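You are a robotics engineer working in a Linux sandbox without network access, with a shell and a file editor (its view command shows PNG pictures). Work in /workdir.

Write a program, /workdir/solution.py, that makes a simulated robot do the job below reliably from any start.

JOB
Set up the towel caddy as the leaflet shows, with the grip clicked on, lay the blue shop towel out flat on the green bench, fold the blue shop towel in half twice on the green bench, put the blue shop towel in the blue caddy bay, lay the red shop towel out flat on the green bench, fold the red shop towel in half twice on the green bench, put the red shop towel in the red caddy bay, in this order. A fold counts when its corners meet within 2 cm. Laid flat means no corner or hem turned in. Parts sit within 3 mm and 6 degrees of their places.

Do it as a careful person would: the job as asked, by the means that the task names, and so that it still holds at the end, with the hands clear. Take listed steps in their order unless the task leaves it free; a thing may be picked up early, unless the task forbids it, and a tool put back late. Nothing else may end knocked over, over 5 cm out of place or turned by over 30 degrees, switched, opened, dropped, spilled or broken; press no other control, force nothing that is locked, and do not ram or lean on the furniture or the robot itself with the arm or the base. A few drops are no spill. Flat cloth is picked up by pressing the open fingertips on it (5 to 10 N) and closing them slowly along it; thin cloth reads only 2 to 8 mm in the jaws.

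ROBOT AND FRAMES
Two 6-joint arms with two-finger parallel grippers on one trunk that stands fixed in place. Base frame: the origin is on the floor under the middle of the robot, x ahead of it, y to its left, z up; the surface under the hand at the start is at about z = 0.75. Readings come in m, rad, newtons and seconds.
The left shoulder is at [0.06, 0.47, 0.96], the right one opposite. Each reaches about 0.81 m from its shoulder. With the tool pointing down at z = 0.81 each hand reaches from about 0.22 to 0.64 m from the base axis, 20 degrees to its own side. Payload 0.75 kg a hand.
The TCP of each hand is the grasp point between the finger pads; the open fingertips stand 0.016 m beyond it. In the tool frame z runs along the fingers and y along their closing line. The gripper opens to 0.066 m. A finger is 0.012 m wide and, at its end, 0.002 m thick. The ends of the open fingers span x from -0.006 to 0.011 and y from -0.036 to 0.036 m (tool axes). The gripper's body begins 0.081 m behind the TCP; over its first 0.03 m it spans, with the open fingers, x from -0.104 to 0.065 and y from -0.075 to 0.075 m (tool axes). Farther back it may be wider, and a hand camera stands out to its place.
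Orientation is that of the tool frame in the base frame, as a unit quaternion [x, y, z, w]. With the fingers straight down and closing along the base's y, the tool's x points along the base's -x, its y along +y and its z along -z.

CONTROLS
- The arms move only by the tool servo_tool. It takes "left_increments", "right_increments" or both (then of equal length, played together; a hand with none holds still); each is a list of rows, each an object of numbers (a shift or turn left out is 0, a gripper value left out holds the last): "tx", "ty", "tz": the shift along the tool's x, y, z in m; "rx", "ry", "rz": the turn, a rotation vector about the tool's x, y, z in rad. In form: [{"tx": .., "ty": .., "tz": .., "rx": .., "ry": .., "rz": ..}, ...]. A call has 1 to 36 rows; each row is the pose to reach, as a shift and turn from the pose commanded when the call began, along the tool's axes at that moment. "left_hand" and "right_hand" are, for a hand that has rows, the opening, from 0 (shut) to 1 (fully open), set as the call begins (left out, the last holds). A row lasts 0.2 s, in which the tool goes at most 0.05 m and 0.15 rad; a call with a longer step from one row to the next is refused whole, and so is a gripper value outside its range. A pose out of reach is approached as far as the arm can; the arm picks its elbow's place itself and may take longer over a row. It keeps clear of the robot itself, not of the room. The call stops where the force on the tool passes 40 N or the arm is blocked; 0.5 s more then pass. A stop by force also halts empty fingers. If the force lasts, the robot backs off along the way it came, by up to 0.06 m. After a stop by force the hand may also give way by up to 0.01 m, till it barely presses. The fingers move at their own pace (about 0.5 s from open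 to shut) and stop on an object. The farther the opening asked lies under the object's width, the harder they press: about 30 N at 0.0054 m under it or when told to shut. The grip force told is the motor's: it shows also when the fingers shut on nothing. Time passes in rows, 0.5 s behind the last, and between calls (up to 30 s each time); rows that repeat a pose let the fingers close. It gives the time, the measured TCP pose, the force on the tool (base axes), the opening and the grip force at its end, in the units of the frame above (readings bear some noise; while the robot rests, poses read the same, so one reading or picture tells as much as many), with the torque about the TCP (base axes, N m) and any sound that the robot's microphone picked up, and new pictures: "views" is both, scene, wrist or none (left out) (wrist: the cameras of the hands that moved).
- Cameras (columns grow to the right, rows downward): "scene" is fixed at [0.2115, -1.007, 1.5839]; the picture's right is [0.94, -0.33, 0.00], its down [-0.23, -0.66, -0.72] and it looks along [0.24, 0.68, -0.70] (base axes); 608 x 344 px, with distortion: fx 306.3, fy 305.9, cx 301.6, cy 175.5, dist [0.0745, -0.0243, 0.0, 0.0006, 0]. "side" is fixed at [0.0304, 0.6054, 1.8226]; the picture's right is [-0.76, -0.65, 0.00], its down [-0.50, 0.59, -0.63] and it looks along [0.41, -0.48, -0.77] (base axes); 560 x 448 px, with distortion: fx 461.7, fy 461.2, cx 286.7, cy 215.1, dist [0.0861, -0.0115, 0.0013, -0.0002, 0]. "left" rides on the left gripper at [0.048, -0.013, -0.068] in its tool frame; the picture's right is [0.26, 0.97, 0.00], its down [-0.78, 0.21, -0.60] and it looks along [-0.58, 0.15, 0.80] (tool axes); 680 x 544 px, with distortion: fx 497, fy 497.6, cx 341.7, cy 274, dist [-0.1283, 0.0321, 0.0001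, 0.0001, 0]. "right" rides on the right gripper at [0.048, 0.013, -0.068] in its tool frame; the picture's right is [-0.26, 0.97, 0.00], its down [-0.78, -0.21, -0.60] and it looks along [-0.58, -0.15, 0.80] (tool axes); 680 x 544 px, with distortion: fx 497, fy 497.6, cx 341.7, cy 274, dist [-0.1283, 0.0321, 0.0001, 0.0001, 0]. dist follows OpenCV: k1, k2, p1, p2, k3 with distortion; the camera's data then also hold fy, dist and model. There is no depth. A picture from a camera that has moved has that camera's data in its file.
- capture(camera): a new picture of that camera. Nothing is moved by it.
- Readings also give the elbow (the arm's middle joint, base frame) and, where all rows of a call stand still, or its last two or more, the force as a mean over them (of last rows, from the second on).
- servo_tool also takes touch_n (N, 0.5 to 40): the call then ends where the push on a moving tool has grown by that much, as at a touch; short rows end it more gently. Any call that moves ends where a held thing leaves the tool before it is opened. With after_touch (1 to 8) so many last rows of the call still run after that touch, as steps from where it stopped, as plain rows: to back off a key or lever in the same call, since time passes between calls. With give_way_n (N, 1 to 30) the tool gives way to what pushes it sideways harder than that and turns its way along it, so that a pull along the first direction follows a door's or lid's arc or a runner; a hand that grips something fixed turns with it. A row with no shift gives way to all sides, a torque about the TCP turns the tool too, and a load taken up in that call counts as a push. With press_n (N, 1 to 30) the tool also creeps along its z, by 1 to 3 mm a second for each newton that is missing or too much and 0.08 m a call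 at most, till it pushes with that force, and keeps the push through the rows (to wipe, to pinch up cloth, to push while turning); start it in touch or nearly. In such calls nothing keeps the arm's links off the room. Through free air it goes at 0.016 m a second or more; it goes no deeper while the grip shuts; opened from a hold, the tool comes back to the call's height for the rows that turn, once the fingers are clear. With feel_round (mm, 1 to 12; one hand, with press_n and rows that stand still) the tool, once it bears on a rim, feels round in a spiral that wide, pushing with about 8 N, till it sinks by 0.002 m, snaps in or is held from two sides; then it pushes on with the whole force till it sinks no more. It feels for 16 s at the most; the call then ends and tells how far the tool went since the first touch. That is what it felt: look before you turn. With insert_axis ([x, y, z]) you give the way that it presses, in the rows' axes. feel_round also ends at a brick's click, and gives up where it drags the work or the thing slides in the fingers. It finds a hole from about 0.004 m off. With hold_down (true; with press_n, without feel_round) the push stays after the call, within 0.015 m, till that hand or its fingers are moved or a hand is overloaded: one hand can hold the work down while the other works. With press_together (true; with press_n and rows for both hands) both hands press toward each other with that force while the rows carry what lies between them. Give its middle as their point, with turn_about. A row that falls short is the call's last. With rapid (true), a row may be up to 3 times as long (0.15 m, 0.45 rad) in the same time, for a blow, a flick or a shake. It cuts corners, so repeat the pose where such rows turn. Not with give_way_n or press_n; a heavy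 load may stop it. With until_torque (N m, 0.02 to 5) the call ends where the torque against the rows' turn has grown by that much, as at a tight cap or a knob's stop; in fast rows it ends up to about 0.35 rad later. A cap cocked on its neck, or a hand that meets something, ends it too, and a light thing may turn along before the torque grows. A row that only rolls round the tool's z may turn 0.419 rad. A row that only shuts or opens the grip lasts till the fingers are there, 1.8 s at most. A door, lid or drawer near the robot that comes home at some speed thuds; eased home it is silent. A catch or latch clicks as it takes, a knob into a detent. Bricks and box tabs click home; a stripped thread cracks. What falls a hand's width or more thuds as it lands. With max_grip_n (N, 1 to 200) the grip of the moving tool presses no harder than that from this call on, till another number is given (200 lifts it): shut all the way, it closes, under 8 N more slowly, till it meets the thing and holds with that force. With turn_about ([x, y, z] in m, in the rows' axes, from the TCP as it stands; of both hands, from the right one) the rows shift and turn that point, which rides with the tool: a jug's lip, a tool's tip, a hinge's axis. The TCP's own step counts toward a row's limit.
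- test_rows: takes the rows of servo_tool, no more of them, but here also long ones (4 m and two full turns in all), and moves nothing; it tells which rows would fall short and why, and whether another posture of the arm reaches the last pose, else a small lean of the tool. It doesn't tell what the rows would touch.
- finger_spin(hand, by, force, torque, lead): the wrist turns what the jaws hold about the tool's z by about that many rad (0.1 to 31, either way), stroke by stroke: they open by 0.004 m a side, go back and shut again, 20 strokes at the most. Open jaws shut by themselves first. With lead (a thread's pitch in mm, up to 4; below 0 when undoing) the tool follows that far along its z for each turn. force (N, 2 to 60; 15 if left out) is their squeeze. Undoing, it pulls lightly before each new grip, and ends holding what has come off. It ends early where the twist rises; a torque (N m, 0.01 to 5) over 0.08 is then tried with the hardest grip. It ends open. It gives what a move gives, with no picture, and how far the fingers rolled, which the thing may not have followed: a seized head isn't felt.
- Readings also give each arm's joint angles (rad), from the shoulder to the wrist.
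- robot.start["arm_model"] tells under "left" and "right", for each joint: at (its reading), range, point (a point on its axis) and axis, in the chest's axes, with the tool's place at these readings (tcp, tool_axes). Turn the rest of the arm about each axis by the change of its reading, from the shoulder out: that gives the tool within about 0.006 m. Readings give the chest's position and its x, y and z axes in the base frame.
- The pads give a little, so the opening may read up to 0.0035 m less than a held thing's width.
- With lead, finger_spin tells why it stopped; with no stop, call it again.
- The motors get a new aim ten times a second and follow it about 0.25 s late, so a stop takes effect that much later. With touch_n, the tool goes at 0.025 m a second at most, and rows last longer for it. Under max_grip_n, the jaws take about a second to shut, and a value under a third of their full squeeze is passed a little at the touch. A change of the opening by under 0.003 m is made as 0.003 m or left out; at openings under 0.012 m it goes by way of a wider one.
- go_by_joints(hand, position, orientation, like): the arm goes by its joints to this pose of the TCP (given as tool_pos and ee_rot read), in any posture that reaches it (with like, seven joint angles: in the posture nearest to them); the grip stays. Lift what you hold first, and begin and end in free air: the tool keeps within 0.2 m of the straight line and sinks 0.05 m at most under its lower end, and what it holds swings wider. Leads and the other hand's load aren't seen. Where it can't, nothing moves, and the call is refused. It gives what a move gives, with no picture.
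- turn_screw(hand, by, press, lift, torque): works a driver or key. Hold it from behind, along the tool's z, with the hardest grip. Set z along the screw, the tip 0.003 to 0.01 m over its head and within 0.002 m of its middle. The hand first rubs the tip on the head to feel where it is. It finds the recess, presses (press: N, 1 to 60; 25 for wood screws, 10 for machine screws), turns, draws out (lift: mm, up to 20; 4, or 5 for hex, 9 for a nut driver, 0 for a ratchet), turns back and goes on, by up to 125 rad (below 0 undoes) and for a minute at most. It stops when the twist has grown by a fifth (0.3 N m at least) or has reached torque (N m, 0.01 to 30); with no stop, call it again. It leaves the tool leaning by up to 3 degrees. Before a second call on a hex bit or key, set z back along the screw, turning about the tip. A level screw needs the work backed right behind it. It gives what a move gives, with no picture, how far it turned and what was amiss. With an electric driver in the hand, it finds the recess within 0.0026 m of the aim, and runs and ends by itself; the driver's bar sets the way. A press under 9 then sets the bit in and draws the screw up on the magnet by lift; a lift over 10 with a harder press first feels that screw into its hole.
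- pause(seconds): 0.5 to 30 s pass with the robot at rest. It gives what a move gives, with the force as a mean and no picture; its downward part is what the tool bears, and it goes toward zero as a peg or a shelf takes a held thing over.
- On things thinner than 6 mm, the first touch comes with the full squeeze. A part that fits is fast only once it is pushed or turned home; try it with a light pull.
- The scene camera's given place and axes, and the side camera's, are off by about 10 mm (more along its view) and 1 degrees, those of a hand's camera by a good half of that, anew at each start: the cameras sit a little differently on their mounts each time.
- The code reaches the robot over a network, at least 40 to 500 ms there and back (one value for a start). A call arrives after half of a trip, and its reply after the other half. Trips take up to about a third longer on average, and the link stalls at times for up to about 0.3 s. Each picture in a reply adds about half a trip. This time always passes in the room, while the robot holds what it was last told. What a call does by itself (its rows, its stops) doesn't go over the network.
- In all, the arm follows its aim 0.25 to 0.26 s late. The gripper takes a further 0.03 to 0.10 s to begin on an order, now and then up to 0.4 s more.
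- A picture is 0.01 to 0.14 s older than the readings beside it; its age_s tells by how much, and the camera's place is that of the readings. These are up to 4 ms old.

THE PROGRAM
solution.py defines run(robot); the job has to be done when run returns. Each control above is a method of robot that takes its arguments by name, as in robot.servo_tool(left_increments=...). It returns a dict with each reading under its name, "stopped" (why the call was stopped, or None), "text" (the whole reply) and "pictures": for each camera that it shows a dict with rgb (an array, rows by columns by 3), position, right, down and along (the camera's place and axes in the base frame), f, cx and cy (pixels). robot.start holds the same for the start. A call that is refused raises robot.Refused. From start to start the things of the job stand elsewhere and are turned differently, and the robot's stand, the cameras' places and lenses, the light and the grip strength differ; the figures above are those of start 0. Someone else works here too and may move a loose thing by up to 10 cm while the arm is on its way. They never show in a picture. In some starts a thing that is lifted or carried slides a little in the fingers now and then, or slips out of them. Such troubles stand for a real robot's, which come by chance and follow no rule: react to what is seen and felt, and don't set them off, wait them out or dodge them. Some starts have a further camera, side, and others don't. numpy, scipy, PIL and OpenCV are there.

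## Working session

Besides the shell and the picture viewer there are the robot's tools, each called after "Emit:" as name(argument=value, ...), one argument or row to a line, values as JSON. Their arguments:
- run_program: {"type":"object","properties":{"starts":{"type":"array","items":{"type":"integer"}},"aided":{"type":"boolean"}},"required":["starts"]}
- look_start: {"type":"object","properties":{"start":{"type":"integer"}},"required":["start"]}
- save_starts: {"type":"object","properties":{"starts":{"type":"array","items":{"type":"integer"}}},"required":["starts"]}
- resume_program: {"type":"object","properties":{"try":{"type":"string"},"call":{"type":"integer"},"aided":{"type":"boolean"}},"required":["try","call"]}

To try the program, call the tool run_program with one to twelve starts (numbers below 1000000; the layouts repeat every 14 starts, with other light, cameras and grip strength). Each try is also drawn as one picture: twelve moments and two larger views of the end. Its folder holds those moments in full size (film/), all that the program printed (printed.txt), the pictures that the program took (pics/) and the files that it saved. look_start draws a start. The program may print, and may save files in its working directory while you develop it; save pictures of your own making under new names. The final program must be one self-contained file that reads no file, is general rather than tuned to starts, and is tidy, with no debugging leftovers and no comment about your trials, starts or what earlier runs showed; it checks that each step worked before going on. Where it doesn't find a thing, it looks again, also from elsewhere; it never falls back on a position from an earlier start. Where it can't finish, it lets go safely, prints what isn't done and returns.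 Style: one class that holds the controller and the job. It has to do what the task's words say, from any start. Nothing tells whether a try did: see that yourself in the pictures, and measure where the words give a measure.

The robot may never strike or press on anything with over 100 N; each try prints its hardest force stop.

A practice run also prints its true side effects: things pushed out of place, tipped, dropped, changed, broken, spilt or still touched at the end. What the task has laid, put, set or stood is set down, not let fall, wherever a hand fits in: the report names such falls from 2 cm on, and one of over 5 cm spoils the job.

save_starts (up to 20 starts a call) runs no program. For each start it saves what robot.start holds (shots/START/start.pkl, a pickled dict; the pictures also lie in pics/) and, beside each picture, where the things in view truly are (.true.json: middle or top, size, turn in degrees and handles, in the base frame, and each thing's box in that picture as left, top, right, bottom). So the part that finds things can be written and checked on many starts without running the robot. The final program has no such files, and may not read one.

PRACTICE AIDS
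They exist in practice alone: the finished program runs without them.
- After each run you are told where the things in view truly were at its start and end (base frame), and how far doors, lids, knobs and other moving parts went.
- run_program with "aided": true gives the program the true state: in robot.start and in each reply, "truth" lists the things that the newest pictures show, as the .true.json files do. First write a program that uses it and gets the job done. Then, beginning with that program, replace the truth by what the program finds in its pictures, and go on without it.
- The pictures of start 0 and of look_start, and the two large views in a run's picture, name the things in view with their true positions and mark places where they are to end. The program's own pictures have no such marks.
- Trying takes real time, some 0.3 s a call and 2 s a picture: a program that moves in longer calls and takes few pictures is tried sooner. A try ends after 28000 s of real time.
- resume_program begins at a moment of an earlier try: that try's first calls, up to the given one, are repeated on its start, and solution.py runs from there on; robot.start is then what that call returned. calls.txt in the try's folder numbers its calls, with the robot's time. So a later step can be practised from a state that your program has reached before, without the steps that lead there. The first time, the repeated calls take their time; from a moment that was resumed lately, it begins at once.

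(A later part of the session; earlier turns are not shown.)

```bash
cd /workdir; cat src/p0_head* src/p1_init* src/p2_motion*
```

```text
"""Sets up the towel caddy, then flattens, folds and stows the two shop towels.

World coordinates are the robot's base frame. The caddy's frame has its origin on the bench
under the caddy's middle, u along the caddy toward the RED bay, v to the left and z up.
A pose is a pair (position, rotation matrix).
"""
import itertools
from types import SimpleNamespace

import cv2
import numpy as np
from scipy import ndimage
from scipy.optimize import least_squares
from scipy.spatial.transform import Rotation

HANDS = ("left", "right")
UP = np.array([0.0, 0.0, 1.0])
BENCH_Z = 0.75
JAW = 0.066                      # full opening
FINGERTIP = np.array([0.0039, 0.0, 0.0155])
PAD = FINGERTIP - [0, 0, 0.006]  # where a held part pivots

# Arm: the six live joints among the seven readings, and how stiffly their motors hold (N m/rad).
JOINTS = [0, 1, 3, 4, 5, 6]
STIFFNESS = np.array([80.0, 135.0, 200.0, 30.0, 60.0, 12.0])
ROW_TIME, ROW_SHIFT, ROW_TURN, MAX_ROWS = 0.2, 0.049, 0.147, 36

# Where the hands wait, and their views of the caddy for calibration: the TCP's offset from the
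# caddy's middle (m), then yaw, pitch and roll (degrees).
PARKED = {"left": (0.27, 0.40, 1.05), "right": (0.27, -0.45, 1.08)}
CADDY_VIEWS = {
    "right": [(0.04, -0.08, 0.21, 85, 12, 10), (0.01, -0.08, 0.22, 70, -5, 35), (-0.09, 0.12, 0.25, 70, -40, -35),
              (-0.18, 0.04, 0.19, 5, 35, 10), (-0.09, 0.23, 0.20, -30, 30, -35), (-0.01, 0.14, 0.19, -55, 0, -35),
              (0.06, -0.03, 0.34, -110, -40, -25), (-0.14, -0.01, 0.24, -105, -35, 40)],
    "left": [(0.03, 0.48, 0.22, -120, 40, 35), (-0.10, 0.46, 0.38, -125, 10, 50), (-0.15, 0.33, 0.29, -120, -25, 40),
             (-0.01, 0.39, 0.19, -60, 40, -50), (-0.13, 0.27, 0.27, 0, -35, -50), (-0.13, 0.38, 0.24, 0, -10, -50)]}

# How far the joints' zeros, the camera's place and turn and the shoulder's place and tilt may be off.
CALIBRATION_SPREAD = [0.015] * 3 + [0.06, 0.04, 0.04] + [0.01] * 3 + [0.015] * 3 + [0.005, 0.005, 0.002] + [0.006] * 2

# The caddy, in its own frame.
CADDY_U, CADDY_V, RIM, FLOOR = 0.206, 0.101, 0.045, 0.006
LABELS = {"red": 0.094, "blue": -0.100}
SPARE_SLOT = (0.190, 0.0, FLOOR)

# Looks at the caddy: the place (u, v), the camera's distance and the hand's yaw and pitch (degrees).
SURVEYS = [[(0.10, 0, 0.30, 0, -5), (-0.04, 0, 0.30, 0, -50), (-0.10, 0, 0.28, 0, -28)],
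           [(0.08, 0, 0.33, 90, -20), (-0.08, 0, 0.33, 90, -20), (0, 0, 0.33, -80, -20), (0.16, 0, 0.25, 0, -15)],
           [(0, 0, 0.36, 0, -30), (-0.1, 0.2, 0.33, 0, -25), (0.12, 0.2, 0.33, 0, -10), (-0.1, -0.17, 0.3, 0, -25),
            (0.1, -0.17, 0.3, 0, -10)]]
STANDING = [0.01, 0.01, 0.0002, 0.002, 0.002, 0.1]      # how far a standing part may be from a guess

# The parts, in the leaflet's order. Each is a plate across the caddy with its origin in the middle of
# its foot: half of its outline (v, z), its thickness and how its edges are rounded. hold is the height
# of the fingertips on it and entry its height over the seat where it first meets the caddy. It goes in
# leaning toward +u or -u, so that one edge catches while it slides in from beside its place.
CLIP = dict(outline=[(0.025, 0), (0.025, 0.040)], thick=0.015, rounded=0.0005, hold=0.029, by_ends=True,
            entry=0.030, notch=0.008, feel=2, push=8)
DIVIDER = SimpleNamespace(
    name="divider", colour="brown", outline=[(0.094, 0), (0.094, 0.039), (0.045, 0.060), (0.030, 0.060), (0.030, 0.072)],
    thick=0.008, rounded=0.0, hold=0.050, by_ends=False, pitch=0.0, seat=(0, 0, FLOOR), pause=0.05, entry=0.039,
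    notch=0.0, lean=0.26, beside=-0.0025, feel=4, push=4, view=(0.0, 0, 0.27, 0, 5))
GRIP = SimpleNamespace(
    name="grip", colour="grey", outline=[(0.042, 0), (0.042, 0.026)], thick=0.020, rounded=0.003, hold=0.010,
    by_ends=False, pitch=0.0, seat=(0, 0, 0.066), pause=0.0, entry=0.012, notch=0.0, lean=-0.26, beside=-0.003,
    feel=4, push=28, view=(0.02, 0, 0.27, 0, 5))
PARTS = [DIVIDER, GRIP,
         SimpleNamespace(name="red clip", colour="red", pitch=0.1, seat=(0.203, 0, 0.015), pause=-0.17, lean=-0.26,
                         beside=-0.003, view=(0.15, 0, 0.22, 0, 0), **CLIP),
         SimpleNamespace(name="blue clip", colour="blue", pitch=-0.3, seat=(-0.203, 0, 0.015), pause=0.0, lean=0.26,
                         beside=0.003, view=(-0.15, 0, 0.22, 170, 0), **CLIP)]

# The towels: their side, and the middle of the place where they are laid out and folded.
SIDE = 0.276
WORK = np.array([0.405, -0.015, BENCH_Z])
TOWEL_PLACES = [(0.40, 0.25), WORK[:2], (0.62, 0.05), (0.62, 0.38), (0.28, 0.42), (0.40, -0.38)]
TOWEL_VIEWS = [("right", (0.3, -0.45)), ("left", (0.3, 0.45)), ("left", (-0.5, 0.0))]
INSET = 0.011                    # from a towel's side to the hand on its hem

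# Ways of held cloth, along the direction in which it is laid. A hem: its run from the middle of the work
# place and its height. A towel that hangs from its middle, for each fold: run and height as shares of the
# hanging length. LEANS is how far the fingers trail there, so that both halves land alike.
LIFT = [(-0.075, 0.22), (-0.135, 0.31), (-0.17, 0.30)]
LAY = [(-0.17, 0.27), (-0.12, 0.25), (-0.06, 0.22), (0.0, 0.16), (0.055, 0.085), (0.095, 0.035), (0.135, 0.006)]
DRAPES = [[(0.0, 1.2), (0.16, 1.06), (0.56, 0.97), (0.97, 0.85), (1.33, 0.63), (1.69, 0.33), (1.97, 0.06)],
          [(0.0, 1.27), (0.19, 1.12), (0.67, 1.01), (1.25, 0.87), (1.63, 0.65), (1.97, 0.35), (2.2, 0.07)]]
LEANS = np.array([0.8, 0.8, 0.8, 0.7, 0.5, 0.25, 0.1])
TUNE = SimpleNamespace(bites=(0.040, 0.066), insets=(0.020, 0.020), way=1, lean=1.0, shift=0.0,
                       scoop=0.054, tilt=0.05, force=4, release=0.6, steps=14, passes=3, redo=False, until=3,
                       edge=0.005, inset=0.011, flip=1, over=0.003, slack=0.0005)

# Where a folded towel waits beside the caddy (v), the way of its spine from there over the caddy's side
# into the bay (v, z), and the looks at the bays.
STAGE = 0.225
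STOW = [(0.185, 0.03), (0.15, 0.058), (0.10, 0.064), (0.06, 0.058), (0.025, 0.042), (-0.003, 0.024), (-0.026, 0.013)]
BAY_VIEWS = {colour: [(u, 0, 0.33, 90, -35), (u, 0, 0.33, -135, -35)] for colour, u in LABELS.items()}


class JobError(Exception):
    """A step could not be finished."""


def turn(vector):
    """Rotation matrix of a rotation vector."""
    return cv2.Rodrigues(np.asarray(vector, float))[0]


def turn_of(matrix):
    """Rotation vector of a rotation matrix."""
    return Rotation.from_matrix(matrix).as_rotvec()


def unit(vector):
    vector = np.asarray(vector, float)
    return vector / (np.linalg.norm(vector, axis=-1, keepdims=True) + 1e-12)


def wrap(angle):
    return (angle + np.pi) % (2 * np.pi) - np.pi


def heading(angle):
    return np.array([np.cos(angle), np.sin(angle), 0.0])


def bearing(vector):
    return float(np.arctan2(vector[1], vector[0]))


def at(point, height):
    """The point above the bench at this height."""
    return np.array([point[0], point[1], BENCH_Z + height])


def hand_down(yaw, pitch=0.0, roll=0.0):
    """Fingers down, the camera looking toward yaw; pitch leans them ahead, roll to the left."""
    return turn([0, 0, yaw]) @ turn([0, -pitch, 0]) @ turn([roll, 0, 0]) @ np.diag([-1.0, 1.0, -1.0])


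def fingertips_at(point, rotation):
    """The tool's pose that puts the fingertips at the point."""
    return np.asarray(point, float) - rotation @ FINGERTIP, rotation


def fingertips_of(pose):
    return pose[0] + pose[1] @ FINGERTIP


def fingertips_over(point, rotation, height=0.0):
    """The tool's pose with the fingertips over the point and their lowest corner at this height."""
    return fingertips_at(at(point, height + 0.005 * abs(rotation[2, 0])), rotation)


def body_of(pose):
    """The corners of a box round the gripper's body."""
    return pose[0] + np.array(list(itertools.product((-0.105, 0.07), (-0.075, 0.075), (-0.081, -0.14)))) @ pose[1].T


def placed(u=0.0, v=0.0, z=0.0):
    return np.array([u, v, z], float), np.eye(3)


def raised(pose, height):
    return pose[0] + height * UP, pose[1]


def compose(a, b):
    return a[0] + a[1] @ b[0], a[1] @ b[1]


def invert(a):
    return -a[1].T @ a[0], a[1].T


def blend(a, b, share):
    return a[0] + share * (b[0] - a[0]), turn(share * turn_of(b[1] @ a[1].T)) @ a[1]


def nudge(pose, step):
    """The pose shifted and turned in place by a six-vector in the outer frame."""
    return pose[0] + step[:3], turn(step[3:]) @ pose[1]


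def gap(a, b):
    """The six-vector that nudges pose a into pose b."""
    return np.r_[b[0] - a[0], turn_of(b[1] @ a[1].T)]


def project(view, camera, points):
    """Pixels of points, for the view's lens at this camera pose."""
    local = (np.reshape(points, (-1, 3)) - camera[0]) @ camera[1]
    x, y = local[:, :2].T / np.maximum(local[:, 2], 1e-3)
    r2 = np.minimum(x * x + y * y, 2.0)
    k1, k2, p1, p2 = view.dist[:4]
    radial = 1 + k1 * r2 + k2 * r2 * r2
    bent = np.c_[x * radial + 2 * p1 * x * y + p2 * (r2 + 2 * x * x),
                 y * radial + p1 * (r2 + 2 * y * y) + 2 * p2 * x * y]
    return bent * view.lens.diagonal()[:2] + view.lens[:2, 2]


def rays(view, pixels):
    """World directions of pixels."""
    flat = cv2.undistortPoints(np.reshape(pixels, (-1, 1, 2)).astype(float), view.lens, view.dist)[:, 0]
    return np.c_[flat, np.ones(len(flat))] @ view.camera[1].T


def on_level(view, pixels, height):
    """Where pixels lie if they are at this height over the bench."""
    way = rays(view, pixels)
    return view.camera[0] + way * ((BENCH_Z + height - view.camera[0][2]) / way[:, 2:])


def sample(image, pixels):
    """The values of an image or a mask at pixels (a two-dimensional array of them), zero outside."""
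    pixels = pixels.astype(np.float32)
    values = cv2.remap(image, pixels[..., 0], pixels[..., 1], cv2.INTER_LINEAR, borderValue=0)
    return values / np.float32(255 if image.ndim == 2 else 1)


def grid(low, high, step, height=0.0):
    """Points over the bench: rows run along x, columns along y."""
    x, y = np.meshgrid(np.arange(low[0], high[0], step), np.arange(low[1], high[1], step), indexing="ij")
    return np.dstack([x, y, np.full_like(x, BENCH_Z + height)])


def pixels_of(view, points):
    """The pixels of a grid of world points; those behind the camera lie far outside."""
    pixels = project(view, view.camera, points).reshape(*points.shape[:-1], 2)
    local = (points - view.camera[0]) @ view.camera[1]
    pixels[np.linalg.norm(local[..., :2], axis=-1) > 1.3 * local[..., 2]] = -100
    return pixels


def largest_contour(mask):
    contours = cv2.findContours(mask, cv2.RETR_EXTERNAL, cv2.CHAIN_APPROX_NONE)[0]
    return max(contours, key=cv2.contourArea, default=np.zeros((1, 1, 2), np.int32))


def chroma(rgb, blur=0.8):
    """Log red/green, log blue/green and brightness."""
    image = cv2.GaussianBlur(rgb.astype(np.float32), (0, 0), blur) + 2
    return np.log(image[..., 0] / image[..., 1]), np.log(image[..., 2] / image[..., 1]), image.max(2)


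def edge(start, end, outward, inside, outside, spacing=0.004):
    """A straight edge of a model, between two kinds of colour."""
    start, end = np.array(start, float), np.array(end, float)
    length = np.linalg.norm(end - start)
    along = np.linspace(0.0015, length - 0.0015, max(3, int(length / spacing)))
    return SimpleNamespace(points=start + along[:, None] * unit(end - start), tangent=unit(end - start),
                           outward=np.array(outward, float), inside=inside, outside=outside)


class TowelJob:
    """The controller of both arms and the job they do."""

    def __init__(self, robot):
        self.robot = robot
        self.state = robot.start
        self.arms = {hand: self.make_arm(hand) for hand in HANDS}
        for hand, arm in self.arms.items():
            picture = robot.start["pictures"][hand]
            arm.command = arm.goal = self.read_pose(hand)
            arm.mount = arm.read_mount = compose(invert(arm.goal), self.read_camera(picture))
            arm.gains = self.white_balance(picture["rgb"])
        self.caddy = self.held = None
        self.laid = heading(0.0)         # toward the edge by which the towel was last laid down
        self.chance = np.random.default_rng(0)

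    # ------------------------------------------------------------------ kinematics

    def make_arm(self, hand):
        start = self.robot.start
        model = start["arm_model"][hand]
        chest, axes = np.array(start["chest position"]), np.array(start["chest axes"]).T
        limits = np.array(model["range"])[JOINTS]
        tool = Rotation.from_matrix(axes @ np.array(model["tool_axes"]).T).as_matrix()
        return SimpleNamespace(
            home=np.array(model["at"])[JOINTS], low=limits[:, 0], high=limits[:, 1],
            points=chest + np.array(model["point"])[JOINTS] @ axes.T,
            axes=unit(np.array(model["axis"])[JOINTS] @ axes.T),
            tool=(chest + axes @ np.array(model["tcp"]), tool),
            offset=np.zeros(6), base=(np.zeros(3), np.eye(3)), way=np.zeros(6), opening=1.0, lost=True)

    def forward(self, hand, q):
        """The tool's pose and Jacobian at these joint angles."""
        arm = self.arms[hand]
        (shift, rotation), axes, points = arm.base, [], []
        for axis, point, angle in zip(arm.axes, arm.points, q - arm.home):
            axes.append(rotation @ axis)
            points.append(rotation @ point + shift)
            rotation = rotation @ turn(axis * angle)
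            shift = points[-1] - rotation @ point
        pose = compose((shift, rotation), arm.tool)
        axes = np.array(axes)
        return pose, np.vstack([np.cross(axes, pose[0] - np.array(points)).T, axes.T])

    def inverse(self, hand, pose, seed):
        """Joint angles near the seed for this pose, and how far they miss it."""
        q = np.array(seed, float)
        for _ in range(40):
            now, jacobian = self.forward(hand, q)
            miss = gap(now, pose)
            if np.abs(miss).max() < 1e-5:
                break
            step = np.linalg.solve(jacobian.T @ jacobian + 1e-5 * np.eye(6), jacobian.T @ miss)
            q += step * min(1.0, 0.4 / np.abs(step).max())
        return q, np.abs(miss).max()

    def posture(self, hand, pose, margin=0.06):
        """Elbow-up joint angles for this pose, or None where it is not comfortably in reach."""
        arm = self.arms[hand]
        side = np.sign(arm.axes[0][2])
        wrist = pose[0] - 0.2 * pose[1][:, 2] - arm.points[1]
        if np.linalg.norm(wrist) > 0.6 - margin / 8:
            return None
        azimuth = bearing(wrist)
        roll = wrap(azimuth - bearing(turn([0, 0, -np.pi / 2]) @ pose[1][:, 1]))
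        q, miss = self.inverse(hand, pose, [side * azimuth, 0.3, 1.6, 0.0, 1.3, side * roll])
        inside = (q > arm.low + margin).all() and (q < arm.high - margin).all()
        return q if miss < 1e-4 and inside and q[4] > 0.25 else None

    def read_pose(self, hand):
        rotation = Rotation.from_quat(self.state[hand + "_ee_rot"]).as_matrix()
        return compose(self.arms[hand].base, (np.array(self.state[hand + "_tool_pos"]), rotation))

    def joints(self, hand):
        """The true joint angles: the motors' readings plus their calibrated offsets."""
        seed = np.array(self.state[hand + "_joint angles"])[JOINTS]
        return self.inverse(hand, self.read_pose(hand), seed)[0] + self.arms[hand].offset

    def pose(self, hand):
        return self.forward(hand, self.joints(hand))[0]

    def width(self, hand):
        return self.state[hand + "_gripper_width"]

    # ---------------------------------------------------------------------- motion

    @staticmethod
    def lag(q, way):
        """How far each joint rests from its command after moving that way (sag and friction)."""
        upper, fore, tool = np.sin([q[1] + 0.197, q[1] + q[2], q[1] + q[2] + q[4]])
        rising = [-2.8, -13.8 + 8.9 * upper + 13.5 * fore + 4.9 * tool, -1.0, -2.3, -4.6, -2.9]
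        falling = [2.8, 9.5 + 26.4 * upper + 19.2 * fore + 5.1 * tool, 14.5, 2.3, 3.0, 2.9]
        return (np.array(rising) * (1 + way) + np.array(falling) * (1 - way)) / 2000

    def commands(self, hand, path, forces):
        """Poses to command so that the soft arm follows the path and pushes with the forces."""
        arm = self.arms[hand]
        q = anchor = self.joints(hand)
        way, poses = arm.way.copy(), []
        for pose, force in zip(path, forces):
            q, miss = self.inverse(hand, pose, q)
            if miss > 1e-3 or (q < arm.low).any() or (q > arm.high).any():
                raise JobError(f"the {hand} hand cannot reach {np.round(pose[0], 2)}")
            moved = np.abs(q - anchor) > 0.0008
            way[moved], anchor = np.sign(q - anchor)[moved], np.where(moved, q, anchor)
            bend = self.forward(hand, q)[1][:3].T @ force / STIFFNESS
            poses.append(self.forward(hand, q - arm.offset - self.lag(q, way) + bend)[0])
        return poses, way

    def servo(self, commands, grip=None, **options):
        """Plays commanded poses, as many for each hand. Returns why it stopped early, if it did."""
        queue = [{hand: self.arms[hand].command for hand in commands}]
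        for poses in zip(*commands.values()):
            last, row = queue[-1], dict(zip(commands, poses))
            steps = [gap(last[hand], row[hand]) for hand in commands]
            parts = int(max(max(np.linalg.norm(s[:3]) / ROW_SHIFT, np.linalg.norm(s[3:]) / ROW_TURN)
                            for s in steps) / (2.9 if options.get("rapid") else 1)) + 1
            queue += [{hand: blend(last[hand], row[hand], k / parts) for hand in commands}
                      for k in range(1, parts + 1)]
        for first in range(1, len(queue), MAX_ROWS):
            rows, call = queue[first:first + MAX_ROWS], dict(options)
            for hand in commands:
                arm = self.arms[hand]
                shifts = [compose(invert(arm.command), row[hand]) for row in rows]
                call[hand + "_increments"] = [
                    dict(zip(("tx", "ty", "tz", "rx", "ry", "rz"), map(float, (*p, *turn_of(r)))))
                    for p, r in shifts]
                if grip and hand in grip:
                    call[hand + "_hand"] = arm.opening = float(np.clip(grip[hand], 0, 1))
            self.state = self.robot.servo_tool(**call)
            for hand in commands:
                self.arms[hand].command = rows[-1][hand]
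            stopped = self.state["stopped"] or next(
                (news for news in ("out of reach", "commanded pose") if news in self.state["text"]), None)
            if stopped:
                for hand in commands:
                    self.arms[hand].lost = True
                return stopped
        return None

    def jump(self, hand, pose, q=None):
        """Goes by the joints through free air; this also makes the commanded pose known again."""
        arm = self.arms[hand]
        q = self.posture(hand, pose, 0.02) if q is None else q
        if q is None:
            raise JobError(f"the {hand} hand cannot reach {np.round(pose[0], 2)}")
        way = q - self.joints(hand)
        way = np.sign(way) * (np.abs(way) > 0.003)
        motors = q - arm.offset - self.lag(q, way)
        command = self.forward(hand, motors)[0]
        position, rotation = compose(invert(arm.base), command)
        self.state = self.robot.go_by_joints(
            hand=hand, position=position.tolist(), orientation=Rotation.from_matrix(rotation).as_quat().tolist(),
            like=np.insert(motors, 2, 0.0).tolist())
        arm.command, arm.goal, arm.way, arm.lost = command, pose, way, False

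    def try_jump(self, hand, pose):
        """Jumps to the pose if there is a way, and tells whether there was."""
        try:
            self.jump(hand, pose)
        except (JobError, self.robot.Refused):
            return False
        return True

    def follow(self, paths, grip=None, forces=None, **options):
        """Follows one pose a row with each hand. Returns why it stopped early, if it did."""
        commands = {}
        for hand, path in paths.items():
            arm = self.arms[hand]
            if arm.lost:
                self.jump(hand, self.pose(hand), self.joints(hand))
            push = (forces or {}).get(hand, np.zeros(3))
            commands[hand], arm.way = self.commands(hand, path, np.broadcast_to(push, (len(path), 3)))
            arm.goal = path[-1]
        return self.servo(commands, grip, **options)

    def move(self, routes, speed=0.2, rest=0, **options):
        """Eases each hand through its waypoints (poses, or points at the same orientation)."""
        legs = {}
        for hand, route in routes.items():
            legs[hand] = [self.pose(hand)]
            facing = self.arms[hand].goal[1]
            for stop in route if isinstance(route, list) else [route]:
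                facing = stop[1] if isinstance(stop, tuple) else facing
                legs[hand].append(stop if isinstance(stop, tuple) else (np.array(stop, float), facing))
        times = np.max([[max(np.linalg.norm(step[:3]) / speed, np.linalg.norm(step[3:]) / 0.62, 0.01)
                         for step in map(gap, leg[:-1], leg[1:])] for leg in legs.values()], axis=0)
        marks = np.r_[0, np.cumsum(times)]
        count = int(np.ceil(marks[-1] / ROW_TIME)) + 1
        pace = np.minimum(1, np.minimum(np.arange(count) + 0.6, np.arange(count, 0, -1) - 0.4))
        places = np.interp(np.cumsum(pace) / pace.sum() * marks[-1], marks, np.arange(len(marks)))
        paths = {hand: [blend(leg[k], leg[k + 1], place - k)
                        for place in places for k in [min(int(place), len(leg) - 2)]] + [leg[-1]] * rest
                 for hand, leg in legs.items()}
        return self.follow(paths, **options)

    def hold(self, hands, rows=1, **options):
        """Keeps the commanded poses for some rows, as while the fingers move."""
        return self.servo({hand: [self.arms[hand].command] * rows for hand in hands}, **options)
```

```bash
cd /workdir; cat src/p3_vision* src/p4_calib*
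```

```text
    # ---------------------------------------------------------------------- vision

    @staticmethod
    def read_camera(picture):
        axes = np.array([picture["right"], picture["down"], picture["along"]]).T
        return np.array(picture["position"]), Rotation.from_matrix(axes).as_matrix()

    @staticmethod
    def white_balance(rgb):
        """Channel gains that give the bench its standard colour and brightness."""
        a, b, light = chroma(rgb, 2)
        bench = (light > 55) & (a > -0.34) & (a < 0.12) & (b > -0.45) & (b < -0.06) & (a + b < -0.22)
        if bench.sum() < 3000:
            return np.ones(3, np.float32)
        gains = np.exp([-0.13 - np.median(a[bench]), 0, -0.25 - np.median(b[bench])])
        return (gains * 120 / np.median(rgb[..., 1][bench])).astype(np.float32)

    @staticmethod
    def classify(rgb):
        """A mask for each kind of colour, and for what may lie beside each colour of part."""
        a, b, light = chroma(rgb)
        lit = light > 30
        masks = dict(red=(a > 0.55) & (a + b > 0.2) & lit, blue=(b > 0.06) & (a < -0.08) & (b - a > 0.2) & (b > -0.35 * a) & lit,
                     wood=(a > 0.1) & (b < -0.33) & (a + b < 0) & lit, light=light > 70,
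                     dark=(light < 62) & (np.abs(a - 0.02) < 0.22) & (np.abs(b + 0.1) < 0.24),
                     green=(a < 0) & (a + b < -0.18) & (b < 0.1) & (light > 18))
        masks["brown"] = (a > 0.33) & (a + b < 0) & ~masks["red"]
        masks["grey"] = ((np.abs(a - 0.03) < 0.17) & (b > -0.36) & (b < 0.14) & (a + b > -0.25) & (light < 125)
                         | (light < 46) & (np.abs(a) < 0.3))
        masks.update({"not " + part.colour: ~masks[part.colour] & ~masks["dark"] for part in PARTS})
        return {kind: mask * np.uint8(255) for kind, mask in masks.items()}

    def make_view(self, hand, picture):
        """A hand camera's picture with its calibrated pose and its colour masks."""
        arm = self.arms[hand]
        tool = compose(arm.base, compose(self.read_camera(picture), invert(arm.read_mount)))
        motors = self.inverse(hand, tool, self.joints(hand) - arm.offset)[0]
        rgb = picture["rgb"] * arm.gains
        lens = np.array([[picture["f"], 0, picture["cx"]], [0, picture.get("fy", picture["f"]), picture["cy"]],
                         [0, 0, 1]])
        dist = np.array(picture.get("dist", [0.0] * 5))
        masks = self.classify(rgb)
        masks["seen"] = 255 - self.finger_shadow(lens, dist, arm.mount, self.width(hand), rgb.shape[:2])
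        return self.update(SimpleNamespace(hand=hand, motors=motors, width=self.width(hand), lens=lens, dist=dist,
                                           rgb=np.clip(cv2.GaussianBlur(rgb, (0, 0), 0.6) + 0.5, 0, 255).astype(np.uint8),
                                           masks=masks))

    @staticmethod
    def finger_shadow(lens, dist, mount, width, shape):
        """The pixels that the hand's own fingers hide."""
        mask = np.zeros(shape, np.uint8)
        for side in (-1, 1):
            outline = [(x, side * (width / 2 + y), z) for z, xs, ys in (
                (0.017, (-0.002, 0.0095), (-0.001, 0.003)), (-0.03, (-0.019, 0.019), (-0.001, 0.024)),
                (-0.055, (-0.028, 0.022), (-0.001, 0.034))) for x in xs for y in ys]
            edges = np.concatenate([np.linspace(a, b, 6) for a, b in itertools.combinations(outline, 2)])
            pixels = project(SimpleNamespace(lens=lens, dist=dist), mount, edges)
            cv2.fillConvexPoly(mask, cv2.convexHull(np.clip(pixels, -3000, 3000).astype(np.int32)), 255)
        return mask

    def look(self, hand):
        return self.make_view(hand, self.robot.capture(camera=hand)["pictures"][hand])

    def vantage(self, hand, target, distance, slant):
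        """A reachable pose whose camera looks at the target, or None.

        slant is the camera's wished offset from above the target, as a share of its height.
        """
        arm = self.arms[hand]
        wished, easy = -unit([*slant, 1]), unit(target - at((0.34, 0.6 * arm.points[1][1]), 0.3))
        for share in np.linspace(0, 1, 11):
            along, options = unit(wished + share * (easy - wished)), []
            for spin in np.arange(-3, 3.1, 0.3):
                right = unit(np.cross(heading(spin), along))
                rotation = np.array([right, np.cross(along, right), along]).T
                pose = compose((target - distance * along, rotation), invert(arm.mount))
                q = self.posture(hand, pose, 0.15) if self.clear_of_room(pose) and pose[0][0] > 0.2 else None
                if q is not None and abs(q[5]) < 2.6 and abs(q[3]) < 1.3:
                    options.append((abs(q[3]) + 0.3 * abs(q[5]), pose))
            if options:
                return min(options, key=lambda option: option[0])[1]
        return None

    @staticmethod
    def clear_of_room(pose):
        """Whether the gripper's body and camera keep off the bench, the leaflet and the side table."""
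        x, y, z = np.vstack([body_of(pose), fingertips_of(pose)]).T
        return not ((z[:8] < BENCH_Z + 0.012).any() or (x > 0.8).any() or (y < -0.63).any()
                    or ((x > 0.64 + 0.45 * (z - BENCH_Z)) & (y < -0.15) & (z < 1.04)).any())

    @staticmethod
    def trace(view, camera, line, reach):
        """Seeks a model edge across its projection. Returns its points, their pixels and normals."""
        pixels = project(view, camera, line.points)
        tangent = unit(project(view, camera, line.points + 1e-3 * line.tangent) - pixels)
        normal = tangent[:, ::-1] * [-1, 1]
        normal *= np.sign(((project(view, camera, line.points + 1e-3 * line.outward) - pixels)
                           * normal).sum(1))[:, None]
        steps = np.arange(-reach - 5, reach + 5.1, 0.5)
        across = pixels[:, None] + normal[:, None] * steps[:, None]
        count, rows = len(steps) - 20, np.arange(len(pixels))
        inside, outside = (sample(view.masks[kind], across) for kind in (line.inside, line.outside))
        colour = sample(view.rgb, across)
        contrast = np.linalg.norm(colour[:, 12:12 + count] - colour[:, 8:8 + count], axis=2)
        fits = np.minimum(np.mean([inside[:, k:k + count] for k in range(1, 7)], 0),
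                          np.mean([outside[:, k:k + count] for k in range(14, 20)], 0)) > 0.75
        if line.inside == line.outside:
            fits &= contrast > 6
        best = np.argmax(fits * contrast * (1 - 0.5 * np.abs(steps[10:-10]) / reach), 1)
        found = fits[rows, best] & ((line.points - camera[0]) @ camera[1][:, 2] > 0.03)
        window = colour[rows[:, None], best[:, None] + np.arange(4, 17)]
        window = window - window[:, :2].mean(1, keepdims=True)
        change = window[:, -2:].mean(1, keepdims=True)
        share = np.clip((window * change).sum(2) / ((change * change).sum(2) + 1e-6), 0, 1)
        shift = steps[best + 10] + (6.5 - share.sum(1)) / 2
        return line.points[found], (pixels + normal * shift[:, None])[found], normal[found]

    def fit_model(self, view, thing, model, reaches, spread):
        """Fits a thing's world pose to the edges in a view.

        model gives the edges seen from a point in the thing's frame; spread says how far each of the
        six freedoms (in the thing's frame) may differ from the guess.
        """
        prior = np.diag(1 / np.square(spread))
        step, camera = np.zeros(6), compose(invert(thing), view.camera)

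        def seen_from(step):
            return compose(invert((step[:3], turn(step[3:]))), camera)

        for reach in reaches:
            traced = [self.trace(view, seen_from(step), line, reach) for line in model(seen_from(step)[0])]
            points, pixels, normals = map(np.concatenate, zip(*traced))
            if len(points) < 10:
                return None

            def misses(step):
                return ((project(view, seen_from(step), points) - pixels) * normals).sum(1)

            for scale in np.maximum(reach / np.array([2, 4, 8, 8]), 0.6):
                miss = misses(step)
                slopes = np.array([misses(step + 1e-5 * axis) - miss for axis in np.eye(6)]).T / 1e-5
                weighted = slopes.T / (1 + (miss / scale) ** 2) / max(scale, 1) ** 2
                step = step - np.linalg.solve(weighted @ slopes + prior, weighted @ miss + prior @ step)
        camera, good = seen_from(step), np.abs(misses(step)) < 1.2
        slopes = np.array([((project(view, nudge(camera, 1e-5 * axis), points) - project(view, camera, points))
                            * normals).sum(1)[good] for axis in np.eye(6)]) / 1e-5
        return SimpleNamespace(pose=compose(thing, (step[:3], turn(step[3:]))), camera=camera, view=view,
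                               support=int(good.sum()), traced=len(points), information=slopes @ slopes.T)

    @staticmethod
    def caddy_edges(eye):
        """The floor labels and the caddy's outline against the bench."""
        lines = []
        for colour, middle in LABELS.items():
            for side in (-1, 1):
                u, v = middle + side * 0.025, side * 0.055
                lines.append(edge((u, -0.055, 0.0067), (u, 0.055, 0.0067), (side, 0, 0), colour, "wood"))
                lines.append(edge((middle - 0.025, v, 0.0067), (middle + 0.025, v, 0.0067), (0, side, 0),
                                  colour, "wood", 0.003))
        for side in (-1, 1):
            v, z = side * CADDY_V, RIM * (side * eye[1] < CADDY_V)
            lines.append(edge((-CADDY_U, v, z), (CADDY_U, v, z), (0, side, 1 if z else -1), "wood", "green", 0.006))
            for end in (-1, 1):
                u, z = end * CADDY_U, RIM * (end * eye[0] < CADDY_U)
                lines.append(edge((u, side * 0.035, z), (u, v, z), (end, 0, 1 if z else -1), "wood", "green"))
        return lines

    @staticmethod
    def part_edges(part, eye, any_colour=False):
        """The part's silhouette, seen from a point in its frame."""
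        ring = np.array([(0, v, z) for v, z in part.outline] + [(0, -v, z) for v, z in part.outline[::-1]])
        normals = unit(np.cross(np.roll(ring, -1, 0) - ring, [1, 0, 0]))
        facing = ((eye - ring) * normals).sum(1) > 0
        half, corners, lines = np.array([part.thick / 2, 0, 0]), [], []
        for k, (start, end) in enumerate(zip(ring, np.roll(ring, -1, 0))):
            corners += [(start + side * half, end + side * half, normals[k] + [side, 0, 0]) for side in (-1, 1)
                        if facing[k] != (side * eye[0] > half[0])]
            if facing[k] != facing[k - 1]:
                corners.append((start - half, start + half, normals[k] + normals[k - 1]))
        for start, end, outward in corners:
            along = unit(end - start)
            grazing = unit(np.cross(along, start - eye))
            shift = part.rounded * (grazing * np.sign(grazing @ outward) - outward)
            lines.append(edge(start + shift + part.rounded * along, end + shift - part.rounded * along, outward,
                              *(("seen", "seen") if any_colour else (part.colour, "not " + part.colour)), 0.002))
        return lines

    @staticmethod
    def finger_edges(width):
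        """The outline of the fingers' ends, in the tool frame."""
        lines = []
        for side in (-1, 1):
            front, back = (np.array([x, side * (width / 2 - 0.0002), 0.0154]) for x in (-0.0011, 0.0088))
            heel = back + [0, side * 0.0018, 0]
            lines += [edge(front, back + [0, side * 0.0002, 0.0003], (0, 0, 1), "dark", "light", 0.0008),
                      edge(front, front + [-0.0126, side * 0.0035, -0.035], (-1, 0, 0), "dark", "light", 0.002),
                      edge(heel, heel + [0.004, side * 0.0087, -0.02], (0.3, side * 0.3, 1), "dark", "light", 0.0015)]
        return lines

    # ----------------------------------------------------------------- calibration

    def park(self, hand):
        if np.linalg.norm(self.pose(hand)[0] - PARKED[hand]) > 0.02:
            self.jump(hand, (np.array(PARKED[hand]), hand_down(0.0)))

    @staticmethod
    def search_caddy(view):
        """The rough pose that best matches the caddy's colours, anywhere on the bench."""
        step, points = 0.006, grid((0.0, -0.9), (1.0, 0.7), 0.006, 0.02)
        pixels = pixels_of(view, points)
        maps = {kind: sample(view.masks[kind], pixels) for kind in ("wood", "green", "red", "blue")}
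        maps["tray"] = maps["wood"] - maps["green"]
        x, y = np.mgrid[-44:45, -44:45] * step
        best = (-np.inf,)
        for yaw in np.arange(-3.1, 3.2, 0.07):
            u, v = x * np.cos(yaw) + y * np.sin(yaw), y * np.cos(yaw) - x * np.sin(yaw)
            beyond = np.maximum(np.abs(u) - CADDY_U, np.abs(v) - CADDY_V)
            kernels = {"tray": 2.0 * (beyond < 0) - (beyond < 0.03)}
            kernels.update({colour: 2.0 * (np.abs(u - middle) < 0.025) * (np.abs(v) < 0.055)
                            for colour, middle in LABELS.items()})
            score = sum(cv2.filter2D(maps[kind], -1, kernel) for kind, kernel in kernels.items())
            best = max(best, (float(score.max()), int(score.argmax()), yaw))
        return at(points.reshape(-1, 3)[best[1]], 0), turn([0, 0, best[2]])

    def sight_caddy(self, view, guess, doubt=0.025):
        """The best fit of the caddy's edges near a guessed pose, or None."""
        starts = [compose(guess, (doubt * np.array([u, v, 0]), np.eye(3)))
                  for u, v in ((0, 0), (1, 0), (-1, 0), (0, 1), (0, -1))[:5 if doubt else 1]]
        fits = [self.fit_model(view, start, self.caddy_edges, (30, 16, 8, 4, 3)[0 if doubt else 2:],
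                               [0.03] * 3 + [0.1] * 3) for start in starts]
        return max((fit for fit in fits if fit and fit.support > 70), key=lambda fit: fit.support, default=None)

    def sight_fingers(self, view):
        """The camera's pose in the tool frame, from the fingers' outline. None if that is unclear."""
        fit = self.fit_model(view, view.tool, lambda eye: self.finger_edges(view.width), (80, 50, 30, 16, 8, 4, 3),
                             [0.01] * 3 + [0.02] * 3)
        return fit if fit and fit.support > max(50, 0.85 * fit.traced) else None

    def solve_calibration(self, sights, finger_sights):
        """Joint offsets, camera mounts, shoulder poses and the caddy's place that explain the fits.

        Returns each sight's misfit in standard deviations.
        """
        def whitener(fit, floor):
            covariance = 0.15 * np.linalg.inv(fit.information + np.eye(6)) + np.diag(np.repeat(floor, 3) ** 2)
            return np.linalg.cholesky(np.linalg.inv(covariance)).T

        def misfits(x):
            for arm, own in zip(self.arms.values(), (x[:17], x[17:34])):
                tilt = turn([own[15], own[16], 0])
                arm.offset, arm.mount, arm.lost = own[:6], nudge(arm.read_mount, own[6:12]), True
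                arm.base = (own[12:15] + arm.points[1] - tilt @ arm.points[1], tilt)
            self.caddy = (at(guess[0][:2] + x[34:36], 0), turn([0, 0, bearing(guess[1][:, 0]) + x[36]]))
            rows = []
            for fit, weight in zip(sights + finger_sights, weights):
                arm = self.arms[fit.view.hand]
                camera = arm.mount
                if len(rows) < len(sights):
                    tool = self.forward(fit.view.hand, fit.view.motors + arm.offset)[0]
                    camera = compose(invert(self.caddy), compose(tool, camera))
                rows.append(weight @ gap(fit.camera, camera))
            return np.r_[np.concatenate(rows), x / spread]

        guess = sights[0].pose
        weights = [whitener(fit, (0.0003, 0.001)) for fit in sights]
        weights += [whitener(fit, (0.0002, 0.002)) for fit in finger_sights]
        spread = np.r_[np.tile(CALIBRATION_SPREAD, 2), 0.05, 0.05, 0.2]
        x = least_squares(misfits, np.zeros(37), x_scale=spread, max_nfev=6).x
        x = least_squares(misfits, x, x_scale=spread, loss="soft_l1", f_scale=3, max_nfev=8).x
        return np.sqrt((misfits(x)[:6 * len(sights)].reshape(-1, 6) ** 2).mean(1))

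    def find_caddy(self):
        """Looks over the bench from high up till the caddy shows."""
        for x, y, yaw in ((0.30, -0.38, 0), (0.32, -0.25, -30), (0.36, -0.42, 40), (0.30, -0.15, 30)):
            self.jump("right", (np.array([x, y, 1.08]), hand_down(np.radians(yaw), np.radians(-25))))
            view = self.look("right")
            sight = self.sight_caddy(view, self.search_caddy(view))
            if sight and sight.support > 180:
                return sight
        raise JobError("the caddy is not to be seen")

    def update(self, view):
        """The view with its poses brought up to the present calibration."""
        arm = self.arms[view.hand]
        view.tool = self.forward(view.hand, view.motors + arm.offset)[0]
        view.camera = compose(view.tool, arm.mount)
        return view

    def calibrate(self):
        """Learns where hands and cameras truly are, from many views of the caddy."""
        self.park("left")
        for _ in range(3):
            sights, fingers = [self.find_caddy()], []
            views, self.caddy = [sights[0].view], sights[0].pose
            for hand, rows in CADDY_VIEWS.items():
                for row in rows:
                    if self.try_jump(hand, (at(self.caddy[0], 0) + row[:3], hand_down(*np.radians(row[3:])))):
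                        views.append(self.look(hand))
                        sights += filter(None, [self.sight_caddy(views[-1], self.caddy)])
                        fingers += filter(None, [self.sight_fingers(views[-1])])
                        misfit = self.solve_calibration(sights, fingers)
                        if misfit.max() > 5:
                            sights.pop(int(np.argmax(misfit)))
                            self.solve_calibration(sights, fingers)
                self.park(hand)
            sights = list(filter(None, [self.sight_caddy(self.update(view), self.caddy, 0) for view in views]))
            misfit = self.solve_calibration(sights, fingers)
            hands = [fit.view.hand for fit, miss in zip(sights, misfit) if miss < 3.5]
            self.log("calibration", len(views), [fit.support for fit in sights], len(fingers), misfit)
            if all(hands.count(hand) > 3 and any(fit.view.hand == hand for fit in fingers) for hand in HANDS) \
                    and len(hands) > 0.75 * len(views):
                return
        raise JobError("the hands could not be calibrated")
```

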